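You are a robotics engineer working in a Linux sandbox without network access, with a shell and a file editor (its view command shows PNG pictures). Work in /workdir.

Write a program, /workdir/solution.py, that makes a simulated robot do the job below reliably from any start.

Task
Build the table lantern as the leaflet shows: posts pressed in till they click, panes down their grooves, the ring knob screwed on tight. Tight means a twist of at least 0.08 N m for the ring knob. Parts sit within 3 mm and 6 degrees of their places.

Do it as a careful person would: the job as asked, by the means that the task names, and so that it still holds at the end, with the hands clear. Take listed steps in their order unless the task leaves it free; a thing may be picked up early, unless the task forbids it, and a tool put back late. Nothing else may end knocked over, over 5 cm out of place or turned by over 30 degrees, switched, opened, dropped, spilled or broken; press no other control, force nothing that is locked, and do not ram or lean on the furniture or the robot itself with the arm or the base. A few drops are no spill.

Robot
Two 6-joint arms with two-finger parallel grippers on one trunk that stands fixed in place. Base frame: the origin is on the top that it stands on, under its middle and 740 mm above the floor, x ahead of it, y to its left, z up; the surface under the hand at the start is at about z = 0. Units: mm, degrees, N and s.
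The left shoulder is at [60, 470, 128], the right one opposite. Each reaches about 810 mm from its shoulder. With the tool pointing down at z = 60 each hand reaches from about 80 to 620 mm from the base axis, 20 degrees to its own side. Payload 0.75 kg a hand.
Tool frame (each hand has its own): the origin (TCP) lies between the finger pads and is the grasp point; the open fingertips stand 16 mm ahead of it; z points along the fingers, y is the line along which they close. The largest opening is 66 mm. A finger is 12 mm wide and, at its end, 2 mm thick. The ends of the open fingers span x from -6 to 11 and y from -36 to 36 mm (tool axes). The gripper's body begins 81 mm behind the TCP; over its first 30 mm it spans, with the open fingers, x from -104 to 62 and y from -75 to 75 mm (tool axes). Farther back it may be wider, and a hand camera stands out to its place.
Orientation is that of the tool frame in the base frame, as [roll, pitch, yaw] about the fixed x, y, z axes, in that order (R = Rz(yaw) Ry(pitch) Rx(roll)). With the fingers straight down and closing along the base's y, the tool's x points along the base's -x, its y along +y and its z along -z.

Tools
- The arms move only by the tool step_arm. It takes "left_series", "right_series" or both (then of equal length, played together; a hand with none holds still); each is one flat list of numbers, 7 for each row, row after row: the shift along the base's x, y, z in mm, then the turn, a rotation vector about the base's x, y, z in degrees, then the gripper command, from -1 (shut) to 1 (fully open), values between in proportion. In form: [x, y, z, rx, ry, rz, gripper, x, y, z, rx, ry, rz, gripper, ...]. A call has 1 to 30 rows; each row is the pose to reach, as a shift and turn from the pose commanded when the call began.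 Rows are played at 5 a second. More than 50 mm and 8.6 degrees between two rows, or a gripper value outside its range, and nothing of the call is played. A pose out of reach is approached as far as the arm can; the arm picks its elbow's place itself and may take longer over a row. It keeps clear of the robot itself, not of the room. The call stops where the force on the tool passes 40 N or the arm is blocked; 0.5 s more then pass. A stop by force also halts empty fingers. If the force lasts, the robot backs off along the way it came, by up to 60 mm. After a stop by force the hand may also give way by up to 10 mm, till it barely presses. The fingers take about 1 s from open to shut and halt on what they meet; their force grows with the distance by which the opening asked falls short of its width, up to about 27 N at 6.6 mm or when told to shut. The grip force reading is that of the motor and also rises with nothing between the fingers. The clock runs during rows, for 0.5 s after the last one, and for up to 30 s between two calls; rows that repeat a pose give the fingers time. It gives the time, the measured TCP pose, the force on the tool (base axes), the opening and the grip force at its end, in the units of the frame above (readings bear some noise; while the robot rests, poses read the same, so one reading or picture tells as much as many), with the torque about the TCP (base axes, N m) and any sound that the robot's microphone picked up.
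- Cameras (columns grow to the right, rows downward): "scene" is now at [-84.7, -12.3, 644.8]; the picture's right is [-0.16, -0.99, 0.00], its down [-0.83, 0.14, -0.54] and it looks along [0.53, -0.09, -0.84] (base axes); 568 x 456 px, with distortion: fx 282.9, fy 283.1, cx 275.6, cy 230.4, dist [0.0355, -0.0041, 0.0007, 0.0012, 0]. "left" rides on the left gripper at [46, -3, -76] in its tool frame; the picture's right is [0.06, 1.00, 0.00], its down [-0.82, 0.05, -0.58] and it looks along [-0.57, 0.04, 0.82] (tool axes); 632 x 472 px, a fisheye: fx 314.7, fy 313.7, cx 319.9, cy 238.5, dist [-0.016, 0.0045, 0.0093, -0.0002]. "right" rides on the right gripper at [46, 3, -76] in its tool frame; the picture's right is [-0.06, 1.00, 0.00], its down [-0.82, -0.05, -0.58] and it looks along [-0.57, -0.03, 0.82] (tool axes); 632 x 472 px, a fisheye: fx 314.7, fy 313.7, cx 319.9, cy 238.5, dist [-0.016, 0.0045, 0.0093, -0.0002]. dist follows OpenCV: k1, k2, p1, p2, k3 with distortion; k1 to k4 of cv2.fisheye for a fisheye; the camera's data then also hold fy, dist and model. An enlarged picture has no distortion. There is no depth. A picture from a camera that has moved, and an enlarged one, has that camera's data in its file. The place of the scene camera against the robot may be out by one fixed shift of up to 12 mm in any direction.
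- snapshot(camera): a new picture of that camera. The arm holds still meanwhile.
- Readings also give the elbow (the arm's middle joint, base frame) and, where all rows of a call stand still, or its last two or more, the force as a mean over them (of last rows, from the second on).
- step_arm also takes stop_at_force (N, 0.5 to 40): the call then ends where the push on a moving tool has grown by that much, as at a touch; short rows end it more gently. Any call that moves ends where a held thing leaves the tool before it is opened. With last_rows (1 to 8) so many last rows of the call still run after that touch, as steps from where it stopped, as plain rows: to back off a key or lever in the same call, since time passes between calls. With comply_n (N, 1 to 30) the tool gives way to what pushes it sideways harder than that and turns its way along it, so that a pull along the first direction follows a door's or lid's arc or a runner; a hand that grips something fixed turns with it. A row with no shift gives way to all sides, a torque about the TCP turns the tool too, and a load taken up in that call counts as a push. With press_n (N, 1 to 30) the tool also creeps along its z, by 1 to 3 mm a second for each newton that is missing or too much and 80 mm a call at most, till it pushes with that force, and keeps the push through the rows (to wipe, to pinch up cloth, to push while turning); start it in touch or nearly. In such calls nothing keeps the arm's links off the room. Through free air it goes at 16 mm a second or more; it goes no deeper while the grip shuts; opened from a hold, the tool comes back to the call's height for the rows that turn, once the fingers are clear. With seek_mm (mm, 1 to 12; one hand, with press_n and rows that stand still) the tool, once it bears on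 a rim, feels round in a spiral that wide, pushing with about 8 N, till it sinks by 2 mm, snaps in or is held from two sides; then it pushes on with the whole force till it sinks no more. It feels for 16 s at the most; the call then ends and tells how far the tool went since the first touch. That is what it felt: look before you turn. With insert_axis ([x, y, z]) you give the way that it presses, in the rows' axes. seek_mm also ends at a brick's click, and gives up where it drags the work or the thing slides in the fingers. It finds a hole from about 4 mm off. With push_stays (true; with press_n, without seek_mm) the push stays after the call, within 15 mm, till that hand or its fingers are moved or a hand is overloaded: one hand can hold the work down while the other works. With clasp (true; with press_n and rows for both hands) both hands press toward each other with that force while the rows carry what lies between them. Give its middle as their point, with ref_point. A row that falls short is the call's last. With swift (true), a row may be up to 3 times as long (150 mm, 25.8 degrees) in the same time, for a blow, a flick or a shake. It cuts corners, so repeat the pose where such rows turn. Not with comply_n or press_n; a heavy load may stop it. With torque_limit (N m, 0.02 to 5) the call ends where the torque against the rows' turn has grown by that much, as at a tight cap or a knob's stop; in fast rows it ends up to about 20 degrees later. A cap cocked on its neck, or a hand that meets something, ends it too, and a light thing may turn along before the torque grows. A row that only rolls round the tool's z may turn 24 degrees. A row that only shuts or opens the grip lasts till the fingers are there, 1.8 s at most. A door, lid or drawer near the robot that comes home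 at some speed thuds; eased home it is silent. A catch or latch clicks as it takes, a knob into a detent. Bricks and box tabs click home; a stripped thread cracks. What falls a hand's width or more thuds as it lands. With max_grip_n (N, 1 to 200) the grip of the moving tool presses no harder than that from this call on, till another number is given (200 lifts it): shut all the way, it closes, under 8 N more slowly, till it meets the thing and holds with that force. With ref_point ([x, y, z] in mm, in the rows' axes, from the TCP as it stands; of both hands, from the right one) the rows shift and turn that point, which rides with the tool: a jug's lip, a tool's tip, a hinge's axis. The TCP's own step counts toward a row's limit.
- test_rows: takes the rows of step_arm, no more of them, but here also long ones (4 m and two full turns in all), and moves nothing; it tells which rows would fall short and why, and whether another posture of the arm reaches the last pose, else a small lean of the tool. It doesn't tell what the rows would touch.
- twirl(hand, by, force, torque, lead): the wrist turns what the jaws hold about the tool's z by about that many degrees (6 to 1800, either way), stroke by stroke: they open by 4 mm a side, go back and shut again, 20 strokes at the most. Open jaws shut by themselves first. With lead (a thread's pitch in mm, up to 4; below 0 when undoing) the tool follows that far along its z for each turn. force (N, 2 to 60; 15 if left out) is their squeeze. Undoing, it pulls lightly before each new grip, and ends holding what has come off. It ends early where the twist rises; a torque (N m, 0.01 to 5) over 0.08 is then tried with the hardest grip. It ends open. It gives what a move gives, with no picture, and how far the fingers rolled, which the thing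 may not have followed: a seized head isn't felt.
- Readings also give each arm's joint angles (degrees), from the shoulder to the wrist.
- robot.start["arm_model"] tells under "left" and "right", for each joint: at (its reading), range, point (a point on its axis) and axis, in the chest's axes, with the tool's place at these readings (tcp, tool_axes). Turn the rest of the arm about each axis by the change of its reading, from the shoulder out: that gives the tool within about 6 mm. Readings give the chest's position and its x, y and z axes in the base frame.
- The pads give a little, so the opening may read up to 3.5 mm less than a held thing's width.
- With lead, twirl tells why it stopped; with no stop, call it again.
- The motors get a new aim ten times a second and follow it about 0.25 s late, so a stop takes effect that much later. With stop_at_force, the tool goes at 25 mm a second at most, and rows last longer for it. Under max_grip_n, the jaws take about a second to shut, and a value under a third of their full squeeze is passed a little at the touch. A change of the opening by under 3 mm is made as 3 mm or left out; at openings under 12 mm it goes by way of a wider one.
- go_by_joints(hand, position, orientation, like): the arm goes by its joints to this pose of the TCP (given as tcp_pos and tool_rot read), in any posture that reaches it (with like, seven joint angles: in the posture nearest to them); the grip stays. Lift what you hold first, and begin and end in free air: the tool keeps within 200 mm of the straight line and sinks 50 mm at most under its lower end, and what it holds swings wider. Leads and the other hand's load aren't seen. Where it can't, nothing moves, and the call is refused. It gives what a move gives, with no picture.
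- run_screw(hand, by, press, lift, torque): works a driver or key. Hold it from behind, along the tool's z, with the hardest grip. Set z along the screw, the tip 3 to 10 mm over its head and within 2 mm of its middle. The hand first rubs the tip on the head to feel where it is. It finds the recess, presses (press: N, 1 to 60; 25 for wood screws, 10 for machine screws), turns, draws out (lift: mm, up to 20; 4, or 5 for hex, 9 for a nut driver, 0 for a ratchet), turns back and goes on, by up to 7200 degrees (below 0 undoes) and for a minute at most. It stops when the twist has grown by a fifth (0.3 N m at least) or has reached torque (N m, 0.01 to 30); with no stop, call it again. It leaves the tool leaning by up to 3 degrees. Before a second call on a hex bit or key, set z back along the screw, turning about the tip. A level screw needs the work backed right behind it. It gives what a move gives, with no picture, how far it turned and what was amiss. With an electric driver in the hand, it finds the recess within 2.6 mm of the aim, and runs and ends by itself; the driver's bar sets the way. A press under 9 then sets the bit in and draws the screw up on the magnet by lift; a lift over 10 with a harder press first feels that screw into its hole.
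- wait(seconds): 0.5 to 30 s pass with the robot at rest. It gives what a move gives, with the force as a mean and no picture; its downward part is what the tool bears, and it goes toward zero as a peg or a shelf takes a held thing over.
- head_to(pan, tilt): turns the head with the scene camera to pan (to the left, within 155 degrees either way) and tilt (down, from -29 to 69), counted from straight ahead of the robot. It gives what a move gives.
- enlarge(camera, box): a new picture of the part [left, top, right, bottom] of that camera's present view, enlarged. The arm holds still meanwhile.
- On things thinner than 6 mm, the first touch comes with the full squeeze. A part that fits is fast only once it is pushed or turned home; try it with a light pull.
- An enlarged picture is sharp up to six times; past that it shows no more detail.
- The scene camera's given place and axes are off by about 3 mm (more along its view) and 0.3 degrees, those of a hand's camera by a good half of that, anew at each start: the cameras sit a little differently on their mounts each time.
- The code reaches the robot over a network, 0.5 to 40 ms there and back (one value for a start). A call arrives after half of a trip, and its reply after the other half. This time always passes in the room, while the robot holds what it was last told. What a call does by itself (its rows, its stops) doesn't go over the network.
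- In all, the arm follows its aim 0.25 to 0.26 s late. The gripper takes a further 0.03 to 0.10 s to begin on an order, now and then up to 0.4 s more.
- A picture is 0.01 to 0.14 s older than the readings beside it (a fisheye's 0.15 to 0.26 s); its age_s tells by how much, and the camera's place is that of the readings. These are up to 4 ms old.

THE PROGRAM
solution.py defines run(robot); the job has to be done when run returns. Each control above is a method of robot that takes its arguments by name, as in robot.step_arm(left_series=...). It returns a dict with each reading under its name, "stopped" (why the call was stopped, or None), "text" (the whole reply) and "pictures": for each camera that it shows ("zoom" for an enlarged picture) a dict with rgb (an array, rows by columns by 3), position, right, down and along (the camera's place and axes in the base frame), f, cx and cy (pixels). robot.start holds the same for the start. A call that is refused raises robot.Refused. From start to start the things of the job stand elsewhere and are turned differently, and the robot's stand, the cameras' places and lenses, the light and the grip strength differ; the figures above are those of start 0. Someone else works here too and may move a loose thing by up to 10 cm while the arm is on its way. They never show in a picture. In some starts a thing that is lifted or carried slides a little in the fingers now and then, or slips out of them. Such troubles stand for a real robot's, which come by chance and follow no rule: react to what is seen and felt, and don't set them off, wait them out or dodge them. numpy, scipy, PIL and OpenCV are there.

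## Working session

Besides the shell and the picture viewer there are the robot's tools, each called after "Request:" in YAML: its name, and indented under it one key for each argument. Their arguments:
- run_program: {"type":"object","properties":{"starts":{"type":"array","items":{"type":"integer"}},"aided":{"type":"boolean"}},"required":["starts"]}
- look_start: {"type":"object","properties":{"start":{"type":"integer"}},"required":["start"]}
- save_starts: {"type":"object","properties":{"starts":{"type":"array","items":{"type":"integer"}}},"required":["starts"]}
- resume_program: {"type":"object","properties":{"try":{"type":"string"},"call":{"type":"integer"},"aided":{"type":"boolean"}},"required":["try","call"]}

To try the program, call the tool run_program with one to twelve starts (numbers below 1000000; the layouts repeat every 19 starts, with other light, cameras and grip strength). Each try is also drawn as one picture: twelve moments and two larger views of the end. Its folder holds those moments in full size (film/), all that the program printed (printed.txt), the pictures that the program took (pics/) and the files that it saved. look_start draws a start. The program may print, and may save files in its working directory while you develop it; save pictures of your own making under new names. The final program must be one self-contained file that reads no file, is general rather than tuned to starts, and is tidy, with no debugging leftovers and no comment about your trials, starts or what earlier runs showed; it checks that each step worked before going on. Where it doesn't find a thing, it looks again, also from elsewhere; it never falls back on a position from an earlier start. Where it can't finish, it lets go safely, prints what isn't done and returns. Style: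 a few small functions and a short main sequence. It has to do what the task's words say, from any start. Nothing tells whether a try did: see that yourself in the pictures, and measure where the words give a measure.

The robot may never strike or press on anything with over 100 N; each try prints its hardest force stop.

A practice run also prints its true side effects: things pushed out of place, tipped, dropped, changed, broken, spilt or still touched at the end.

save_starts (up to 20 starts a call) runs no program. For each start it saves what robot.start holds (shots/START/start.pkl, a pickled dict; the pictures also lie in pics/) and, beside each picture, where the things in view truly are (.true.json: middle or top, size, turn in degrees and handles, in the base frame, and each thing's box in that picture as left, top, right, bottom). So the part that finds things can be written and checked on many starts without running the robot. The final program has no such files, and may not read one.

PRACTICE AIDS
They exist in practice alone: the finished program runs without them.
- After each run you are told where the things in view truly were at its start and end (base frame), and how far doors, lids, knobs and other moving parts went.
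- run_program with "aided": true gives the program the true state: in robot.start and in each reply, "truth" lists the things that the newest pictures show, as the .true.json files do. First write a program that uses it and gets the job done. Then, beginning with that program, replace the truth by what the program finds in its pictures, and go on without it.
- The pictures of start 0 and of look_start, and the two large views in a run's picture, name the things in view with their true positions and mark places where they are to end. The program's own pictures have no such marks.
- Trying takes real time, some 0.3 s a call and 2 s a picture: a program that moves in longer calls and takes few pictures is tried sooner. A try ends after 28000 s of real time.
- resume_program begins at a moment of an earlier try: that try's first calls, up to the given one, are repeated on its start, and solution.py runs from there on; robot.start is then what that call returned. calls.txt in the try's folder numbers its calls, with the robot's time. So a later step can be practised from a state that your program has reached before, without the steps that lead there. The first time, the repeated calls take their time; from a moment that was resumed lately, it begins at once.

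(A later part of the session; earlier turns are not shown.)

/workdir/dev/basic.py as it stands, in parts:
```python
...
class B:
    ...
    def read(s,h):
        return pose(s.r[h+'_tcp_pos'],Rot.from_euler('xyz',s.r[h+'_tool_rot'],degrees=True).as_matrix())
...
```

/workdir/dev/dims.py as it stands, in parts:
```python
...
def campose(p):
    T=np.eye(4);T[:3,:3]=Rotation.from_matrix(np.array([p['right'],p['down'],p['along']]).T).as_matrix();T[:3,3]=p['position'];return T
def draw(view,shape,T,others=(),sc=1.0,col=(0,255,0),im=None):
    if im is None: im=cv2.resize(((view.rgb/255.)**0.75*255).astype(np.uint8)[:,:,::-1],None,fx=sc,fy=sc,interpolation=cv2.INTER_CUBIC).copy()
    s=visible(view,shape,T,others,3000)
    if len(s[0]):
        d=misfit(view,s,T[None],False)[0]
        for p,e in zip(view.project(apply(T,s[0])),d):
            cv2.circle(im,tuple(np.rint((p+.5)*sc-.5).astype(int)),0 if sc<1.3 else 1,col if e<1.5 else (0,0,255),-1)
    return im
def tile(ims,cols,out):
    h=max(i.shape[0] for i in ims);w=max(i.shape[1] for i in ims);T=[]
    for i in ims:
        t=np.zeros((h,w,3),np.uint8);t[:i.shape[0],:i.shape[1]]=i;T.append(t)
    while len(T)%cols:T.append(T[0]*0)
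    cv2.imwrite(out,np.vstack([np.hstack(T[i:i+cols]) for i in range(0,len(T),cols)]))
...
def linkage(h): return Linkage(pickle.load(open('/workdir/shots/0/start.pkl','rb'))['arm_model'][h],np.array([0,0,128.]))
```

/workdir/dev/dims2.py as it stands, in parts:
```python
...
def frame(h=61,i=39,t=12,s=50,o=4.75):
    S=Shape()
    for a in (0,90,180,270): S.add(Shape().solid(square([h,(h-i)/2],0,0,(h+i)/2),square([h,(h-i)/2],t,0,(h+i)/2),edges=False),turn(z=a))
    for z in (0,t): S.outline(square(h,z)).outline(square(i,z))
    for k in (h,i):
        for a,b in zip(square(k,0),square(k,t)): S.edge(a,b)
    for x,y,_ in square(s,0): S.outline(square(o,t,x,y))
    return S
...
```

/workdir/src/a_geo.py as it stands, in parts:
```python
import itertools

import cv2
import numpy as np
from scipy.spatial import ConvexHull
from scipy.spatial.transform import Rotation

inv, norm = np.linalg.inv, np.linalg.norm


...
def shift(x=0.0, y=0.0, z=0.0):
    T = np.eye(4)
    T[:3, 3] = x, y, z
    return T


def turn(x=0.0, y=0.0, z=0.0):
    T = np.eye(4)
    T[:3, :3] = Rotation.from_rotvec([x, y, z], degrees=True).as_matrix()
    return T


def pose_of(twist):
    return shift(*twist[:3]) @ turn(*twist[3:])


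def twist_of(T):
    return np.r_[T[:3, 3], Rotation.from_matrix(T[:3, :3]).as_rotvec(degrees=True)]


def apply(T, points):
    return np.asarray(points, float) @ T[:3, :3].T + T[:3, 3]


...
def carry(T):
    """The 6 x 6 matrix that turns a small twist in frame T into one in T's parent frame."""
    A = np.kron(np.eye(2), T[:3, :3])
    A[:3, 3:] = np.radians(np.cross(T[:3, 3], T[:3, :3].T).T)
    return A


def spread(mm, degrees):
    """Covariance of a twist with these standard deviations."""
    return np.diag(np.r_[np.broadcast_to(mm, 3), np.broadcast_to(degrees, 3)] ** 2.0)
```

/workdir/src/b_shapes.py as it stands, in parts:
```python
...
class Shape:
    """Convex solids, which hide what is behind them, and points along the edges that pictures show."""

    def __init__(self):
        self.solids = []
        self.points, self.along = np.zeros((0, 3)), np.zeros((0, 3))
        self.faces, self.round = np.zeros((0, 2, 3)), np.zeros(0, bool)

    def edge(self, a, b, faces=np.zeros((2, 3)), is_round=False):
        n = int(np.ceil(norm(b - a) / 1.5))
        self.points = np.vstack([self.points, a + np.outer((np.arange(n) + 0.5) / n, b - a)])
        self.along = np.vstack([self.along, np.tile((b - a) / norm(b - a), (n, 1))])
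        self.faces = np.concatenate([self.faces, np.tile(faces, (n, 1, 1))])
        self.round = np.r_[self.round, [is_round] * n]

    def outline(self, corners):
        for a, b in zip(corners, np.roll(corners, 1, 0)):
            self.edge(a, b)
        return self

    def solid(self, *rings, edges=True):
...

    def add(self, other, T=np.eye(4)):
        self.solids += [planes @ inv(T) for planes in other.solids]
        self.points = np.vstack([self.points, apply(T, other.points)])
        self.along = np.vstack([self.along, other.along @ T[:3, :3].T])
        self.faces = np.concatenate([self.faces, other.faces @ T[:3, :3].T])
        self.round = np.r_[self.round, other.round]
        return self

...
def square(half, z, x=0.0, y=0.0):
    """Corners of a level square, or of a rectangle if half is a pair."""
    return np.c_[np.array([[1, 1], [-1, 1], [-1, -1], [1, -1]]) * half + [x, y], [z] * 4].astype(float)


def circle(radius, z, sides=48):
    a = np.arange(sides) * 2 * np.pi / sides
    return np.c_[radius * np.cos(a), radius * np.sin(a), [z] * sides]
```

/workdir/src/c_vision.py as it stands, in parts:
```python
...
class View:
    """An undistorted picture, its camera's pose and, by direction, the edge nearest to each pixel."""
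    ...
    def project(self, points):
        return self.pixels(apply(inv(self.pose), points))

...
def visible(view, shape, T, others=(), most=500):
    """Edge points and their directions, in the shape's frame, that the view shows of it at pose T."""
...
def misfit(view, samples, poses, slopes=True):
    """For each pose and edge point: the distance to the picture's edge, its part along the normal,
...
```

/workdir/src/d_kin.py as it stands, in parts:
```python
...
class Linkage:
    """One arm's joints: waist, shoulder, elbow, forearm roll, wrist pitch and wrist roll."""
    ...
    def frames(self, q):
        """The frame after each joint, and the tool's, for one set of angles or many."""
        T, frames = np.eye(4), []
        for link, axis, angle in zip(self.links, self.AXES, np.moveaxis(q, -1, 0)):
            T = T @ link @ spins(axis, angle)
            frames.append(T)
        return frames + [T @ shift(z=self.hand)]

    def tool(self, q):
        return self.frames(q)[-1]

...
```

```bash
cd /workdir; python3 - <<'E'
s=open('src/a_geo.py').read()
s=s.replace('''import itertools

import cv2
import numpy as np
from scipy.spatial import ConvexHull
from scipy.spatial.transform import Rotation

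inv, norm = np.linalg.inv, np.linalg.norm
''','''import functools
import itertools

import cv2
import numpy as np
from scipy.linalg import block_diag
from scipy.sparse.csgraph import dijkstra
from scipy.spatial import ConvexHull
from scipy.spatial.distance import cdist
from scipy.spatial.transform import Rotation

inv, norm = np.linalg.inv, np.linalg.norm


class Trouble(Exception):
    """A step did not work out."""
''')
s=s.replace('''    return np.asarray(points, float) @ T[:3, :3].T + T[:3, 3]
''','''    """Points of frame T in its parent frame; T may be a stack of poses."""
    moved = np.asarray(points, float) @ np.swapaxes(T[..., :3, :3], -1, -2)
    return moved + (T[:3, 3] if T.ndim == 2 else T[..., None, :3, 3])


def between(A, B, share):
    """The pose that share of the way from A to B."""
    return A @ pose_of(share * twist_of(inv(A) @ B))
''')
open('src/a_geo.py','w').write(s)
s=open('src/b_shapes.py').read()
s=s.replace('''    """Convex solids, which hide what is behind them, and points along the edges that pictures show."""

    def __init__(self):
        self.solids = []
''','''    """Points along the edges that pictures show, convex solids that hide, and boxes to keep clear of."""

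    def __init__(self):
        self.solids, self.boxes = [], []
''')
s=s.replace('''    def add(self, other, T=np.eye(4)):
''','''    def box(self, half, low, high, x=0.0, y=0.0):
        self.boxes.append((shift(x, y, (low + high) / 2), np.r_[np.broadcast_to(half, 2), (high - low) / 2]))
        return self

    def add(self, other, T=np.eye(4)):
        self.boxes += [(T @ middle, half) for middle, half in other.boxes]
''')
open('src/b_shapes.py','w').write(s)
E
cat > src/b2_parts.py <<'E'


def base_shape():
    S = Shape().solid(square(66, 4.5), square(66, 22.9)).outline(square(65, 24))
    S.solid(circle(24, 24), circle(24, 34)).outline(circle(20.6, 34))
    for x, y, _ in square(50, 0):
        S.outline(square(5.77, 24, x, y)).outline(square(4.77, 22.9, x, y))
    return S.box(66, 0, 24).box(20, 24, 34)


def candle_shape():
    return Shape().solid(circle(20, 0), circle(20, 70)).box(18, 0, 70).box(2, 70, 77)


def post_shape():
    S = Shape()
    for yaw in QUARTERS:
        S.add(Shape().solid(square(3, 0, 5, 5), square(3, 111, 5, 5), square(2.05, 116, 5.95, 5.95)), turn(z=yaw))
    return S.solid(square(4, -13), square(4, 123.2), square(2.2, 125)).box(8, 0, 116).box(4, -13, 125)


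def pane_shape():
    S = Shape()
    for half, low, high in ((45.5, 0, 114), (39.5, 4.5, 109.5), (36.5, 7.5, 106.5)):
        S.outline(np.array([[half, 0, low], [half, 0, high], [-half, 0, high], [-half, 0, low]]))
    return S.box((45.5, 1.5), 0, 114)


def frame_shape():
    S = Shape()
    for yaw in QUARTERS:
        bar = Shape().solid(square((61, 10.5), 0, 0, 50.5), square((61, 10.5), 12, 0, 50.5), edges=False)
        for half in (61, 40):
            bar.edge(np.array([half, half, 0.]), np.array([half, half, 12.]))
        S.add(bar.outline(square(4.4, 12, 50, 50)).box((61, 10.5), 0, 12, 0, 50.5), turn(z=yaw))
    for half, z in itertools.product((61, 40), (0, 12)):
        S.outline(square(half, z))
    return S


def roof_shape():
    S = Shape().solid(square(58, 8), square(58, 11)).solid(square(56, 11), square(17, 45))
    S.solid(square(16.9, 45), square(16.9, 66)).solid(circle(3, 66, 24), circle(3, 74.3, 24))
    return S.box(39, 0, 8).box(58, 8, 14).box(40, 14, 30).box(17, 30, 66).box(3, 66, 75)


def knob_shape():
    S = Shape().solid(circle(12, 0), circle(12, 9), circle(6.7, 14)).outline(circle(4.4, 0, 24))
    rings = [apply(shift(z=29) @ turn(y=a) @ shift(x=13.9) @ turn(x=90), circle(2.95, 0, 16)) for a in range(0, 360, 15)]
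    for ring, after in zip(rings, rings[1:] + rings[:1]):
        P, way = Shape().solid(ring, after), (after - ring).mean(0)
        keep = np.abs(P.along @ way) > 0.9 * norm(way)
        P.points, P.along, P.faces, P.round = P.points[keep], P.along[keep], P.faces[keep], P.round[keep] | True
        S.add(P)
    return S.box(11, 0, 12).box((17, 3), 12, 46)


def board_shape(half, height, slot):
    S = Shape().solid(square(half, 0), square(half, height - 0.7), square(np.subtract(half, 0.7), height))
    for x in SLOTS:
        S.outline(square(slot, height, x))
    return S.box(half, 0, height)


@functools.lru_cache(64)
def hand_shape(gap):
    """The gripper in its tool frame; only the fingers' ends have edges."""
    S = Shape()
    for side in (1, -1):
        tip, middle, root = (np.array([[x, side * (gap / 2 + y), z] for x in xs for y in ys]) for xs, ys, z in FINGER)
        S.solid(tip, middle).solid(middle, root, edges=False)
    keep = S.points[:, 2] > -28
    S.points, S.along, S.faces, S.round = S.points[keep], S.along[keep], S.faces[keep], S.round[keep]
    for half, x, low in (((40, 75), 0, -125), ((85, 30), -21, -135), ((35, 35), 0, -235)):
        S.solid(square(half, -81, x), square(half, low, x), edges=False)
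    return S


def hand_balls(gap):
    """Balls (x, y, z, radius) that cover the gripper in its tool frame, the fingers' first."""
    z = np.r_[14.7, 7, 0, np.arange(-10, -80, -10)]
    xs, ys, zs = (np.array(v) for v in zip(*FINGER))
    outer = gap / 2 + np.interp(-z, -zs, ys[:, 1]) - 1
    balls = [np.c_[np.interp(-z, -zs, x), side * outer, z, np.ones(len(z))] for x in xs.T for side in (1, -1)]
    balls += [[[0, y, -107, 30] for y in (-50, -17, 17, 50)], [[x, 0, -107, 28] for x in (-80, -45, 38)]]
    return np.vstack([*balls, [[46, 0, -85, 18], [0, 0, -150, 38], [0, 0, -200, 38]]])


QUARTERS = 0, 90, 180, 270
SLOTS = -75, -25, 25, 75
FINGER = ((-1.27, 8.58), (0, 1.4), 15.7), ((-16.1, 17.8), (3.65, 20.8), -30), ((-30, 28), (7, 40), -70)
E
cat > src/e_world.py <<'E'


# ---------------------------------------------------------------- what is known of all poses

class Node:
    """A frame that rides on a parent frame. The belief holds the covariance of its error."""

    def __init__(self, belief, parent, local, cov):
        self.belief, self.parent, self.local = belief, parent, local
        self.at = slice(len(belief.cov), len(belief.cov) + len(cov))
        belief.cov = block_diag(belief.cov, cov)
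        belief.nodes.append(self)

    @property
    def pose(self):
        return self.local if self.parent is None else self.parent.pose @ self.local

    def own_slopes(self):
        return np.eye(6)

    def slopes(self):
        """This frame's twist for a change of each of the belief's unknowns."""
        J = np.zeros((6, len(self.belief.cov))) if self.parent is None else carry(inv(self.local)) @ self.parent.slopes()
        J[:, self.at] = self.own_slopes()
        return J

    def correct(self, step):
        self.local = self.local @ pose_of(step)

    def doubt(self, cov):
        self.belief.cov[self.at, self.at] += cov

    def put(self, parent, local, cov):
        """Forgets what was known of this frame."""
        self.parent, self.local = parent, local
        self.belief.cov[self.at] = self.belief.cov[:, self.at] = 0
        self.doubt(cov)

    def attach(self, parent):
        """Lets it ride on another frame from where it is now."""
        A = np.eye(len(self.belief.cov))
        self.local, A[self.at] = self.belief.relate(parent, self)
        self.parent, self.belief.cov = parent, A @ self.belief.cov @ A.T


class Joints(Node):
    """An arm's linkage, whose true angles differ from the readings by errors that depend on the posture."""

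    def __init__(self, belief, linkage):
        spreads = np.repeat([1.3, 0.4, 0.4, 0.6], 6)
        super().__init__(belief, None, np.eye(4), np.diag(spreads ** 2))
        self.linkage, self.errors, self.reading, self.q = linkage, np.zeros(len(spreads)), None, None

    def terms(self, q):
        *frames, tool = self.linkage.frames(q)
        masses = (2, frames[2][:3, 3], 0.4), (3, frames[3][:3, 3], 0.5), (6, apply(tool, [0, 0, -110]), 0.9)
        load = [sum(m * np.cross(F[:3, axis], F[:3, 3] - p)[2] for link, p, m in masses if j < link) / 500
                for j, (F, axis) in enumerate(zip(frames, self.linkage.AXES))]
        return np.hstack([np.diag(t) for t in (np.ones(6), np.sin(np.radians(q)), np.cos(np.radians(q)), load)])

    def reading_at(self, q):
        return q - self.terms(q - self.q + self.reading) @ self.errors

    def own_slopes(self):
        return self.linkage.slopes(self.q) @ self.terms(self.reading)

    def correct(self, step=0.0):
        self.errors = self.errors + step
        self.q = self.reading + self.terms(self.reading) @ self.errors
        self.local = self.linkage.tool(self.q)


class Belief:
    """A Kalman filter over the poses of the arms, the cameras and the things."""

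    def __init__(self):
        self.nodes, self.cov = [], np.zeros((0, 0))

    def relate(self, a, b):
        """The pose of b on a (None: the base frame), and its slopes."""
        if a is None:
            return b.pose, b.slopes()
        T = inv(a.pose) @ b.pose
        return T, b.slopes() - carry(inv(T)) @ a.slopes()

    def error(self, a, b):
        """The covariance of b's pose on a."""
        J = self.relate(a, b)[1]
        return J @ self.cov @ J.T

    def learn(self, a, b, measured, sureness):
        """Takes in a measured pose of b on a, with its inverse covariance."""
        total = np.zeros(len(self.cov))
        for _ in range(3):
            T, J = self.relate(a, b)
            gain = self.cov @ J.T @ np.linalg.solve(np.eye(6) + sureness @ J @ self.cov @ J.T, sureness)
            step = gain @ (twist_of(inv(T) @ measured) + J @ total) - total
            total += step
            for node in self.nodes:
                node.correct(step[node.at])
        cov = self.cov - gain @ J @ self.cov
        self.cov = (cov + cov.T) / 2


class Thing(Node):
    def __init__(self, belief, name, shape, parent=None, local=np.eye(4), cov=np.zeros((6, 6))):
        super().__init__(belief, parent, local, cov)
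        self.name, self.shape = name, shape

    def family(self):
        """Itself and the things that ride on it."""
        return [self] + [t for node in self.belief.nodes if node.parent is self and isinstance(node, Thing)
                         for t in node.family()]

    def whole(self):
        S = Shape()
        for thing in self.family():
            S.add(thing.shape, inv(self.pose) @ thing.pose)
        return S


def camera_pose(picture):
    T = shift(*picture['position'])
    T[:3, :3] = Rotation.from_matrix(np.array([picture[k] for k in ('right', 'down', 'along')]).T).as_matrix()
    return T


class Camera(Node):
    def __init__(self, belief, robot, name, parent, local, cov):
        super().__init__(belief, parent, local, cov)
        self.robot, self.name, self.data = robot, name, robot.start['pictures'][name]

    def view(self, points):
        """An enlarged picture of these points, or None if they are out of sight."""
        p = apply(inv(self.pose), points)
        off = np.hypot(p[:, 0], p[:, 1]) + 1e-9
        angle = np.arctan2(off, p[:, 2])
        radius = self.data['f'] * (np.tan(angle) if self.parent is None else angle)
        pixels = (p[:, :2] * (radius / off)[:, None] + [self.data['cx'], self.data['cy']])[angle < 0.95]
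        if len(pixels):
            size = self.data['rgb'].shape[1::-1]
            low, high = np.clip([pixels.min(0) - 8, pixels.max(0) + 8], 0, size).astype(int)
            if min(high - low) >= 16:
                zoom = self.robot.enlarge(camera=self.name, box=[*low.tolist(), *high.tolist()])
                return View(zoom['pictures']['zoom'], self.pose)

    def see(self, view, thing, shape, least=0.4):
        """Fits a shape that rides on the thing to the view and learns from it; gives the share of edges found."""
        view.pose = self.pose
        family = thing.family() if shape is not thing.shape else [thing]
        others = [(t.shape, t.pose) for t in self.belief.nodes if isinstance(t, Thing) and t not in family]
        found = fit([view], shape, thing.pose, 3 * self.belief.error(self, thing) + spread(0.3, 0.2), others)
        if found.score >= least:
            self.belief.learn(self, thing, inv(self.pose) @ found.pose, found.sureness / 12)
        return found.score

    def look(self, *things, least=0.4):
        """Looks at each of the things, with what rides on it, in one picture; gives the shares of edges found."""
        shapes = [t.shape if isinstance(t, Hand) else t.whole() for t in things]
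        points = []
        for thing, shape in zip(things, shapes):
            unsure = 2.5 * np.sqrt(np.diag(self.belief.error(self, thing))[:3]) + 2
            points += [apply(thing.pose, shape.points[::8] + unsure * c) for c in itertools.product((-1, 1), repeat=3)]
        view = self.view(np.vstack(points))
        return [self.see(view, t, s, least) if view else 0.0 for t, s in zip(things, shapes)]
E
cat > src/f_arm.py <<'E'


# ---------------------------------------------------------------- moving an arm

PLAY = np.array([0.4, 0.52, 0.4, 0.17, 0.25, 0.3])      # degrees by which each joint trails its aim
SWAY = spread(1.5, 0.4)                                 # the tool's error beyond the joints' errors
PER_DEGREE = np.array([8, 9, 6, 3, 3.5, 1.5])           # mm that the hand travels for a degree of each joint


class Hand(Thing):
    """One arm's tool frame, with its camera, and the moves that make up for the joints' friction."""

    def __init__(self, belief, robot, side):
        self.robot, self.linkage = robot, Linkage(robot.start['arm_model'][side], np.array([0, 0, 128.0]))
        self.joints = Joints(belief, self.linkage)
        super().__init__(belief, side, None, self.joints, np.eye(4), SWAY)
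        self.note(robot.start)
        mount = inv(self.read) @ camera_pose(robot.start['pictures'][side])
        self.camera = Camera(belief, robot, side, self, mount, spread(1.7, 0.2))
        self.opening, self.sag = 66.0, np.zeros(6)
        self.lose_aim()

    @property
    def q(self):
        return self.joints.q

    def lose_aim(self):
        """For when the robot has changed the commanded pose by itself."""
        self.aim, self.slack = self.joints.reading + self.sag, np.zeros(6)

    def note(self, reply):
        """Takes in the readings of a reply."""
        self.reply, self.gap = reply, reply[self.name + '_finger_gap']
        self.shape = hand_shape(round(self.gap, 1))
        self.read = shift(*reply[self.name + '_tcp_pos'])
        self.read[:3, :3] = Rotation.from_euler('xyz', reply[self.name + '_tool_rot'], degrees=True).as_matrix()
        reading = self.linkage.angles(self.read)
        if not np.abs(reading - np.array(reply[self.name + '_joint angles'])[Linkage.USED] * self.linkage.signs).max() < 1:
            reading = np.array(reply[self.name + '_joint angles'])[Linkage.USED] * self.linkage.signs
        if self.joints.reading is not None:
            kept = np.exp(-norm((reading - self.joints.reading) * PER_DEGREE) / 400)
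            self.local = pose_of(kept * twist_of(self.local))
            self.belief.cov[self.at] *= kept
            self.belief.cov[:, self.at] *= kept
            self.doubt((1 - kept ** 2) * SWAY)
        self.joints.reading = reading
        self.joints.correct()

    def angles(self, T):
        return self.linkage.angles(T @ inv(self.local))

    def spare(self, q):
        """Degrees left to the nearest joint limit; below 0 where the posture is not to be had."""
        inward = self.linkage.signs[0]
        low = np.array([min(76.5 * inward, -62 * inward), -100, 18, -170, 10, -172])
        high = np.array([max(76.5 * inward, -62 * inward), 68, 145, 170, 124, 172])
        reading = q - self.q + self.joints.reading
        return np.nan_to_num(np.minimum(reading - low, high - reading).min(-1), nan=-99)

    def follow(self, path, hold=2, free=True, **stops):
        """Plays true joint angles row by row. In free air it learns how far the arm sags from its aim."""
        at, aims = self.joints.reading, []
        for q in path:
            reading = self.joints.reading_at(q)
            moves = np.abs(reading - at) * PER_DEGREE > 0.35
            self.slack = np.where(moves, np.sign(reading - at) * PLAY, self.slack)
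            at = np.where(moves, reading, at)
            aims.append(at + self.sag + self.slack)
        done = self.play(aims + aims[-1:] * hold, **stops)
        if done and free:
            self.sag = self.aim - self.slack - self.joints.reading
        return done

    def play(self, aims, **stops):
        """Commands these joint angles; tells whether all rows were played."""
        for first in range(0, len(aims), 30):
            start, rows = self.linkage.tool(self.aim), []
            for self.aim in aims[first:first + 30]:
                T = self.linkage.tool(self.aim)
                rows += [*(T - start)[:3, 3], *twist_of(T @ inv(start))[3:], self.opening / 33 - 1]
            self.note(self.robot.step_arm(**{self.name + '_series': [float(x) for x in rows]}, **stops))
            if self.reply['stopped'] or 'out of reach' in self.reply['text']:
                self.lose_aim()
                return False
        return True

    def swing(self, postures, hold=2):
        """Goes through the postures by the joints."""
        path = []
        for a, b in zip([self.q, *postures], postures):
            rows = int(max(np.abs(b - a) @ PER_DEGREE / 40, np.abs(b - a).sum() / 8)) + 1
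            path += list(np.linspace(a, b, rows + 1)[1:]) + [b]
        if not self.follow(path, hold):
            raise Trouble(f'the {self.name} arm was stopped on its way')

    def line(self, T, pace=10.0, **how):
        """Goes straight to a tool pose, by pace mm a row."""
        way = twist_of(inv(self.pose) @ T)
        rows = int(max(norm(way[:3]), 3 * norm(way[3:])) / pace) + 1
        path = self.angles(np.array([between(self.pose, T, (i + 1) / rows) for i in range(rows)]))
        if self.spare(path).min() < -1:
            raise Trouble(f'the {self.name} arm cannot reach')
        return self.follow(path, **how)

    def settle(self, T, point, within=0.6, tries=5):
        """Moves in free air till this point of the tool frame is where it would be at the pose T."""
        for _ in range(tries):
            if norm(apply(T, point) - apply(self.pose, point)) < within and norm(twist_of(inv(T) @ self.pose)[3:]) < 0.6:
                break
            if not self.line(T):
                raise Trouble(f'the {self.name} arm was stopped on its way')

    def grip(self, opening, **how):
        self.opening = min(opening, 66.0)
        self.play([self.aim] * 4, **how)
E
cat > dev/side.py <<'E'
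exec(open('/workdir/dev/dims.py').read())
L=pickle.load(open('/workdir/runs/008_start4/log.pkl','rb'));ims=[]
for l in [l for l in L if l['tag'].startswith('side')][0::2]:
    v=View(l['pic'],campose(l['pic']));T=l['other'];A=carry(inv(T)@v.pose)
    f=fit([v],hand_shape(66),T,A@spread(6,2)@A.T+spread(8,2),tries=8000);T=f.pose;print(f.score)
    im=draw(v,hand_shape(66),T,sc=1)
    for b in hand_balls(66):
        p=apply(inv(v.pose)@T,b[:3]);cv2.circle(im,tuple(v.pixels(p).astype(int)),max(1,int(b[3]*v.f/p[2])),(0,255,255),1)
    ims.append(im)
tile(ims,3,'/tmp/m.png')
E
python3 dev/side.py
```

```text
0.8588791466022682
0.8568197045090802
0.9522037080739227
```

View /tmp/m.png

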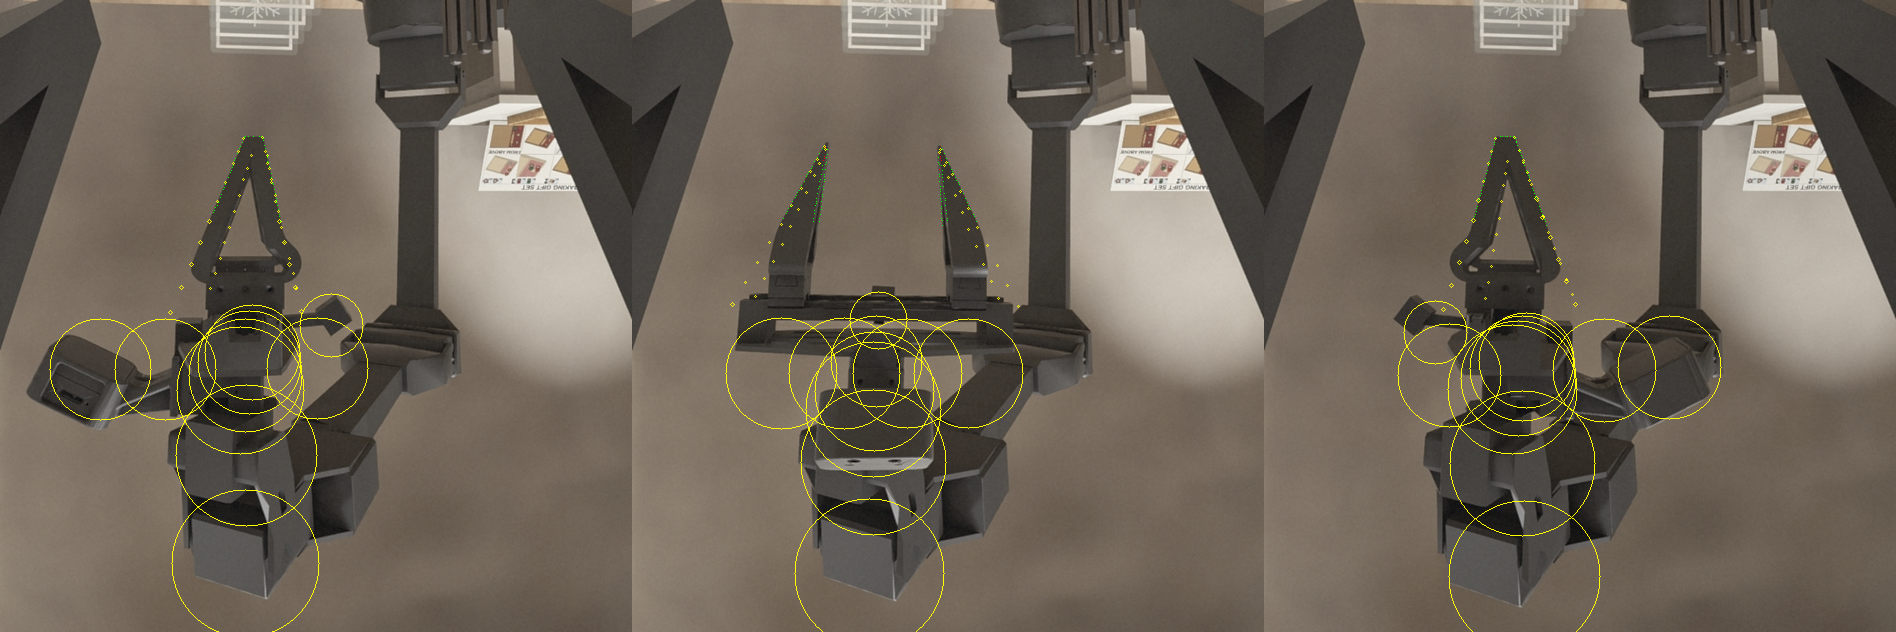

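```bash
cd /workdir; python3 - <<'E'
s=open('src/b2_parts.py').read()
s=s.replace("((-30, 28), (7, 40), -70)","((-26, 25), (5, 28), -58)")
s=s.replace("""    for half, x, low in (((40, 75), 0, -125), ((85, 30), -21, -135), ((35, 35), 0, -235)):
        S.solid(square(half, -81, x), square(half, low, x), edges=False)
""","""    for half, x, front, back in (((20, 75), 0, -58, -100), ((80, 28), -36, -82, -135), ((36, 36), 0, -82, -235)):
        S.solid(square(half, front, x), square(half, back, x), edges=False)
""")
s=s.replace("""    z = np.r_[14.7, 7, 0, np.arange(-10, -80, -10)]""","""    z = np.r_[14.7, 7, 0, np.arange(-10, -70, -10)]""")
s=s.replace("""    balls += [[[0, y, -107, 30] for y in (-50, -17, 17, 50)], [[x, 0, -107, 28] for x in (-80, -45, 38)]]
    return np.vstack([*balls, [[46, 0, -85, 18], [0, 0, -150, 38], [0, 0, -200, 38]]])
""","""    balls += [[[0, y, -84, 22] for y in (-56, -28, 0, 28, 56)], [[x, 0, -108, 30] for x in (-86, -45, 0)]]
    return np.vstack([*balls, [[50, 0, -76, 15], [0, 0, -150, 38], [0, 0, -200, 38]]])
""")
open('src/b2_parts.py','w').write(s)
E
cat > src/g_plan.py <<'E'


# ---------------------------------------------------------------- keeping clear

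def robot_shape():
    """The table top, the camera mast and the feet of the arms."""
    S = Shape().box(2000, -500, 0).box(45, 0, 40).box((80, 30), 0, 750, -55)
    for y in (470, -470):
        S.box(95, 0, 25, 60, y).box(60, 0, 165, 60, y)
    return S


def box_balls(shape):
    """Balls along the edges of a shape's boxes."""
    points = []
    for middle, half in shape.boxes:
        grid = np.array(list(itertools.product(*(np.linspace(-1, 1, int(h / 12) + 2) for h in half))))
        points.append(apply(middle, grid[(np.abs(grid) == 1).sum(1) > 1] * half))
    return np.c_[np.vstack(points), np.zeros(sum(map(len, points)))]


def box_gaps(points, boxes):
    """Each point's distance to the nearest box."""
    least = np.full(points.shape[:-1], 1e3, np.float32)
    for middle, half in boxes:
        beyond = np.abs(apply(inv(middle).astype(np.float32), points.astype(np.float32))) - half.astype(np.float32)
        outside = np.maximum(beyond, 0)
        deepest = np.maximum(np.maximum(beyond[..., 0], beyond[..., 1]), beyond[..., 2])
        least = np.minimum(least, np.where(deepest > 0, np.sqrt(np.einsum('...i,...i', outside, outside)), deepest))
    return least


def arm_balls(hand, q, balls):
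    """Centres and radii of these balls of the tool frame, followed by seven along the arm's links."""
    frames = hand.linkage.frames(q)
    shoulder, elbow, wrist = (frames[i][..., None, :3, 3] for i in (1, 2, 4))
    links = [a + np.array(shares)[:, None] * (b - a) for a, b, shares in
             ((shoulder, elbow, [0.5, 0.75, 1]), (elbow, wrist, [0.2, 0.4, 0.6, 0.8]))]
    centres = np.concatenate([apply(frames[-1] @ hand.local, balls[:, :3]), *links], -2)
    return centres, np.r_[balls[:, 3], 35, 35, 45, 30, 30, 32, 32]


def clearance(hand, q, gap=None, loaded=True, ignore=()):
    """For each posture, the least distance (mm) from the arm and its load to everything else."""
    things = [t for t in hand.belief.nodes if isinstance(t, Thing)]
    load = hand.family()[1:]
    balls = hand_balls(hand.gap if gap is None else gap)
    for thing in load if loaded else ():
        carried = box_balls(thing.shape)
        balls = np.vstack([balls, np.c_[apply(inv(hand.pose) @ thing.pose, carried[:, :3]), carried[:, 3]]])
    centres, radii = arm_balls(hand, q, balls)
    boxes = [(t.pose @ middle, half) for t in things if t not in load and t not in ignore for middle, half in t.shape.boxes]
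    gaps = [box_gaps(centres, boxes) - radii]
    far = np.r_[np.abs(balls[:, 2] + 175) > 40, [False] * 7]
    pairs = [(far, centres[..., -7:, :], radii[-7:] - 25)]
    for other in things:
        if isinstance(other, Hand) and other is not hand:
            pairs.append((slice(None), *arm_balls(other, other.q, hand_balls(other.gap)[::2])))
    for mine, theirs, their_radii in pairs:
        apart = norm(centres[..., mine, None, :] - theirs[..., None, :, :], axis=-1)
        gaps.append((apart - their_radii).min(-1) - radii[mine])
    return np.concatenate(gaps, -1).min(-1)


def travel(hand, goal, hold=2):
    """Takes the arm to a posture by a way that keeps clear of everything."""
    ends = np.array([hand.q, goal])
    room = clearance(hand, ends) - 1
    random = np.random.default_rng(0)
    stops = hand.q + random.random((200, 1)) * (goal - hand.q)
    stops += random.normal([0, -15, -10, 0, 0, 0], [15, 15, 20, 15, 20, 15], stops.shape) * random.random((200, 1)) * 1.5
    stops = np.vstack([ends, ends + [0, -8, 0, 0, 0, 0], stops])
    stops = np.vstack([ends, stops[2:][(hand.spare(stops[2:]) > 2) & (clearance(hand, stops[2:]) > 25)]])
    length = cdist(stops * PER_DEGREE, stops * PER_DEGREE)
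    cost = length + 60

    @functools.cache
    def clear(i, j):
        q = np.linspace(stops[i], stops[j], int(length[i, j] / 12) + 2)
        needed = (room + 0.15 * cdist(q * PER_DEGREE, ends * PER_DEGREE)).min(1).clip(max=25)
        return (clearance(hand, q) >= needed).all()

    while clear.cache_info().currsize < 1500:
        before, way = dijkstra(cost, indices=1, return_predecessors=True)[1], [0]
        if before[0] < 0:
            break
        while way[-1] != 1:
            way.append(before[way[-1]])
        blocked = [(i, j) for i, j in zip(way, way[1:]) if not clear(i, j)]
        if not blocked:
            return hand.swing(stops[way[1:]], hold)
        for i, j in blocked:
            cost[i, j] = cost[j, i] = np.inf
    raise Trouble(f'no clear way for the {hand.name} arm')
E
cat > build.py <<'E'
import sys,glob
s=''.join(open(f).read() for f in sorted(glob.glob('/workdir/src/*.py')) )
s=''.join(open(f).read() for f in sorted(glob.glob('/workdir/src/*.py'),key=lambda f:f.replace('b2_','b_z')))
for f in sys.argv[1:]: s+='\n\n'+open(f).read()
open('/workdir/solution.py','w').write(s)
print(len(s.splitlines()),'lines')
E
cat > dev/hooks.py <<'E'
# ---- development hooks (never part of the final file)
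import pickle as _pk, os as _os, time as _time, sys as _sys
np.set_printoptions(precision=1,suppress=True,linewidth=200)
LOG=[];CALLS=[0];_t0=_time.time()
class Counted:
    def __init__(s,robot): s._r=robot;s.start=robot.start;s.Refused=robot.Refused;s.truth=robot.start.get('truth');s.clock=0
    def __getattr__(s,n):
        f=getattr(s._r,n)
        def g(**k):
            r=f(**k);CALLS[0]+=1
            if r.get('truth'): s.truth=r['truth']
            s.clock=r.get('clock',s.clock)
            if r.get('stopped') or 'out of reach' in r.get('text',''): print('   !!',n,r.get('stopped'),[l[:200] for l in r['text'].split('\n') if 'out of reach' in l])
            snd=[l for l in r.get('text','').split('\n') if any(w in l.lower() for w in('sound','click','thud','crack','heard'))]
            if snd: print('   ~~',snd)
            return r
        return g
def _draw(view,shape,T,others,name,T0=None):
    im=((view.rgb/255.)**0.7*255).astype(np.uint8)[:,:,::-1].copy()
    s=visible(view,shape,T,others,3000)
    if len(s[0]):
        d=misfit(view,s,T[None],False)[0]
        for p,e in zip(view.project(apply(T,s[0])),d): cv2.circle(im,tuple(np.rint(p).astype(int)),0 if e<1.5 else 1,(0,255,0) if e<1.5 else (0,0,255),-1)
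    cv2.putText(im,name,(5,18),0,.55,(0,255,255),1)
    _os.makedirs('fits',exist_ok=True);cv2.imwrite('fits/'+name.split(' ')[0]+'.jpg',im,[1,92]);return len(s[0])
_fit=fit;_last=[None]
def fit(views,shape,T,cov,others=(),**k):
    f=_fit(views,shape,T,cov,others,**k);_last[0]=(f,T,cov,others);return f
_see=Camera.see
def see(self,view,thing,shape,*a,**k):
    C=self.belief.error(self,thing);s=_see(self,view,thing,shape,*a,**k);f,T,cov,others=_last[0];t=twist_of(inv(T)@f.pose)
    n=_draw(view,shape,f.pose,others,f'{len(LOG):03d} {self.name} {thing.name} {f.score:.2f}')
    print(f'  [{len(LOG):03d} c{CALLS[0]}] {self.name}>{thing.name} {f.score:.2f} n{n} d{t} chi{t@inv(C+spread(.2,.1))@t:.0f} sd{np.sqrt(np.diag(self.belief.error(self,thing)))}')
    hands=[h for h in self.belief.nodes if isinstance(h,Hand)]
    LOG.append(dict(cam=self.name,thing=thing.name,parent=getattr(thing.parent,'name',None),rel=inv(view.pose)@f.pose,sure=f.sureness,score=f.score,call=CALLS[0],world=thing.pose,readings={h.name:h.joints.reading for h in hands},eye=view.pose,T=T,cov=cov))
    return s
Camera.see=see
MOVES=[]
_play=Hand.play
def play(self,aims,**k):
    r=_play(self,aims,**k);p=self.reply
    MOVES.append(dict(h=self.name,call=CALLS[0],aim=self.aim.copy(),slack=self.slack.copy(),sag=self.sag.copy(),reading=self.joints.reading,force=p[self.name+'_force'],torque=p[self.name+'_ft_torque'],gap=self.gap,ok=r))
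    return r
Hand.play=play
def dump(): _pk.dump((LOG,MOVES),open('log.pkl','wb'));print('calls',CALLS[0],'real s',round(_time.time()-_t0))
def true_pose(t):
    x,y,z=t['centre'];n=t['name']
    if 'knob' in n: return shift(x,y,z)@turn(z=t['yaw'])@turn(x=t['tilt']+.5*(t['tilt']>100))@shift(z=-23)
    dz={'cast':17,'snow':57,'bees':35,'top ':6,'corn':56,'post':10.5,'pane':12.5}.get(n[:4],37.5 if 'roof' in n else 132.5)
    T=shift(x,y,z-dz)@turn(z=t['yaw'])
    if abs(T[2,3])<1.1: T[2,3]=0
    return T
E
cat > dev/x1.py <<'E'
DOWN=turn(y=180)
def run(robot):
    robot=Counted(robot);B=Belief()
    Thing(B,'robot',robot_shape())
    scene=Camera(B,robot,'scene',None,camera_pose(robot.start['pictures']['scene']),spread(7,.3))
    H={s:Hand(B,robot,s) for s in('left','right')}
    tr=robot.start['truth'];T={}
    flat=spread([3,3,.1],[.05,.05,2])
    for key,name,S in (('cast','base',base_shape()),('bees','candle',candle_shape()),('top','frame',frame_shape()),('lantern roof','roof',roof_shape()),('post b','post board',board_shape((100,35),21,4.8)),('pane b','pane board',board_shape((100,60),25,(2.25,46.6)))):
        T[name]=Thing(B,name,S,None,true_pose([t for t in tr if t['name'].startswith(key)][0]),flat)
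    Thing(B,'leaflet',Shape().box((210,97),0,265),None,true_pose([t for t in tr if 'leaflet' in t['name']][0]))
    for i,x in enumerate(SLOTS):
        T[f'post{i}']=Thing(B,f'post{i}',post_shape(),T['post board'],shift(x,0,20.5),spread([.4,.4,.3],[1,1,1]))
        T[f'pane{i}']=Thing(B,f'pane{i}',pane_shape(),T['pane board'],shift(x,0,25)@turn(y=-1.75)@turn(z=90)@shift(z=-18),spread([.7,.5,.3],[1.5,.2,.4]))
    try:
        for s,h in H.items():
            h.swing([h.q+[0,-15,0,0,0,0],np.array([-10*h.linkage.signs[0]*-1,-25,75,0,110,0])],hold=4)
            h.camera.look(h)
        for t in ('base','frame','roof','candle','post board','pane board'): scene.look(T[t])
        base=T['base'];rng=np.random.default_rng(0)
        for s,h in H.items():
            for k in range(9):
                while True:
                    tgt=T[rng.choice(['base','post board','pane board'] if s=='left' else ['base','frame','roof'])]
                    P=tgt.pose@turn(z=rng.uniform(0,360))@DOWN@turn(y=rng.uniform(-30,30))@shift(20,0,-rng.uniform(90,230))
                    q=h.angles(P)
                    if h.spare(q)>5 and clearance(h,q)>(60 if k<2 else 30):break
                t0=_time.time();travel(h,q,hold=3);print(s,q,'miss',h.q-q,'t',round(_time.time()-t0,1))
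                h.camera.look(tgt)
                for step in (3,):
                    P2=h.pose@shift(*rng.normal(0,step,3));e=[]
                    for i in range(4):
                        h.line(P2);e.append(norm(apply(P2,[0,0,85])-apply(h.pose,[0,0,85])))
                    print('   settle',np.array(e))
            travel(h,np.array([10*h.linkage.signs[0],-25,75,0,110,0]))
        for n,t in T.items():
            if t.parent is None: print(n,twist_of(t.pose))
        for h in H.values(): print(h.joints.errors.reshape(4,6),twist_of(h.local))
    finally: dump()
E
python3 build.py dev/hooks.py dev/x1.py; python3 -c "import solution"
```

```text
899 lines
```

Request:
run_program:
  starts: [3]
  aided: true

```text
start 3: the program ran to its end; ended at 249 s after 129 calls; force stops 0; side effects: none; picture: runs/010_start3/film.png
truly, at the start (base frame, mm): cast lantern base middle [212.0, 26.0, 17.0], turned 39.0 degrees; snowflake pane middle [383.0, 376.0, 64.0], turned -9.0 degrees; snowflake pane middle [375.0, 326.0, 64.0], turned -9.0 degrees; snowflake pane middle [367.0, 277.0, 64.0], turned -9.0 degrees; snowflake pane middle [359.0, 228.0, 64.0], turned -9.0 degrees; beeswax candle middle [195.0, -303.0, 35.0], turned 161.0 degrees; top frame middle [139.0, -179.0, 6.0], turned -176.0 degrees; lantern roof middle [375.0, -184.0, 38.0], turned -60.0 degrees; corner post middle [196.0, 308.0, 76.0], turned -124.0 degrees; corner post middle [168.0, 266.0, 76.0], turned -124.0 degrees; corner post middle [141.0, 225.0, 76.0], turned -124.0 degrees; corner post middle [113.0, 183.0, 76.0], turned -124.0 degrees; ring knob middle [392.0, -331.0, 8.0], turned 67.0 degrees; pane board middle [371.0, 300.0, 13.0], turned -99.0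 degrees; lantern leaflet middle [581.0, 10.0, 133.0], turned -89.0 degrees; post board middle [154.0, 246.0, 11.0], turned -124.0 degrees
truly, at the end (base frame, mm): cast lantern base middle [212.0, 26.0, 17.0], turned 39.0 degrees; snowflake pane middle [383.0, 376.0, 64.0], turned -9.0 degrees; snowflake pane middle [375.0, 326.0, 64.0], turned -9.0 degrees; snowflake pane middle [367.0, 277.0, 64.0], turned -9.0 degrees; snowflake pane middle [359.0, 228.0, 64.0], turned -9.0 degrees; beeswax candle middle [195.0, -303.0, 35.0], turned 161.0 degrees; top frame middle [139.0, -179.0, 6.0], turned -176.0 degrees; lantern roof middle [375.0, -184.0, 38.0], turned -60.0 degrees; corner post middle [196.0, 308.0, 76.0], turned -124.0 degrees; corner post middle [168.0, 266.0, 76.0], turned -124.0 degrees; corner post middle [141.0, 225.0, 76.0], turned -124.0 degrees; corner post middle [113.0, 183.0, 76.0], turned -124.0 degrees; ring knob middle [392.0, -331.0, 8.0], turned 67.0 degrees
ight>roof 0.81 n523 d[-16.7   3.5   0.5   1.2   2.2   0.7] chi3 sd[0.4 0.3 1.4 0.5 0.5 0.3]
   settle [2.7 2.  0.7 0.4]
right [ 53.9  -1.  102.9  18.2  90.2  56. ] miss [ 0.6 -2.6  2.6 -1.2 -2.9  1.6] t 5.9
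  [018 c78] right>frame 0.74 n799 d[-0.5 -7.6  0.4 -1.6  0.2 -0.5] chi4 sd[0.2 0.2 0.6 0.5 0.5 0.2]
   settle [0.8 1.8 0.6 1.1]
right [  42.6   11.1   80.    -2.1   85.3 -153.3] miss [ 0.3  2.2 -2.4 -0.3  2.7 -0. ] t 9.9
  [019 c85] right>roof 0.75 n908 d[ 1.7 -1.1  0.1  0.7  0.1 -0.1] chi4 sd[0.2 0.2 0.7 0.3 0.4 0.2]
   settle [0.9 2.5 2.3 3.4]
right [ 41.7  12.7  86.9   1.8  76.8 150.8] miss [ 0.6 -1.3  1.7 -0.9 -1.6  0.9] t 12.3
  [020 c92] right>roof 0.83 n857 d[ 0.9 -1.  -0.9  0.2 -0.1  0.1] chi1 sd[0.2 0.2 0.6 0.3 0.3 0.2]
   settle [0.9 4.5 2.5 1.6]
right [ 57.   36.   50.2  19.3  97.2 -98.9] miss [-0.8  1.6 -2.2  2.2  1.9 -0.3] t 12.1
  [021 c99] right>base 0.74 n914 d[ 1.8 -0.2 -1.7  0.1 -0.6 -0.1] chi2 sd[0.3 0.5 0.7 0.3 0.3 0.2]
   settle [1.2 5.1 4.2 6.1]
right [ 63.9  44.2  35.3  16.6 107.2  70.2] miss [ 0.3 -2.7  4.8 -1.4 -4.4 -1.1] t 6.5
  [022 c105] right>base 0.73 n750 d[ 1.6  0.4  0.6  0.  -0.4 -0.2] chi1 sd[0.3 0.2 0.7 0.4 0.4 0.2]
   settle [2.1 1.2 2.3 5.4]
right [ 70.   27.4  61.3   6.4  85.4 132.3] miss [ 0.2  1.3 -2.4 -0.7  2.1  0.5] t 3.3
  [023 c111] right>base 0.79 n913 d[ 1.7  1.2  0.6  0.  -0.3 -0.1] chi2 sd[0.2 0.2 0.5 0.3 0.3 0.2]
   settle [2.1 2.  3.1 2.7]
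right [  43.4    5.3   90.6   -2.3   75.6 -165.4] miss [ 0.2  0.4 -0.3  0.4  1.3  0.2] t 11.6
  [024 c118] right>roof 0.77 n921 d[ 1.  -1.1 -0.2 -0.1 -0.1  0.1] chi1 sd[0.2 0.2 0.6 0.2 0.3 0.1]
   settle [1.  0.6 1.2 2.7]
right [ 39.2   7.3  85.3   1.4  85.9 -41.6] miss [-1.4 -0.3  0.2  2.9 -0.8 -1.8] t 3.8
  [025 c124] right>roof 0.84 n881 d[ 1.8 -0.6 -0.4 -0.  -0.2 -0.1] chi1 sd[0.2 0.2 0.6 0.3 0.3 0.2]
   settle [2.1 2.7 1.5 0.9]
base [209.9  24.5   0.    0.    0.   39.4]
candle [ 192.6 -304.4   -0.    -0.     0.   160.3]
frame [ 137.4 -180.5    0.     0.    -0.  -175.6]
roof [ 373.3 -185.9   -0.     0.    -0.   -60.3]
post board [ 152.1  243.7   -0.     0.    -0.  -123.6]
pane board [368.  297.6   0.    0.    0.  -99.1]
[[ 1.7 -0.6  0.3 -4.3  0.8  3.7]
 [-0.   0.2  0.  -0.   0.   0. ]
 [ 0.2 -0.1  0.  -0.4  0.1  0. ]
 [ 0.   0.2  0.   0.   0.   0. ]] [ 0.1 -0.3 -0.1 -0.1 -0.1  0. ]
[[ 0.   0.6 -0.3 -1.7  1.9  0.6]
 [-0.1 -0.1 -0.1 -0.   0.2  0. ]
 [ 0.   0.1  0.  -0.1 -0.1  0. ]
 [ 0.  -0.  -0.1  0.  -0.  -0. ]] [-0.2 -0.  -0.   0.  -0.   0. ]
calls 129 real s 266
```

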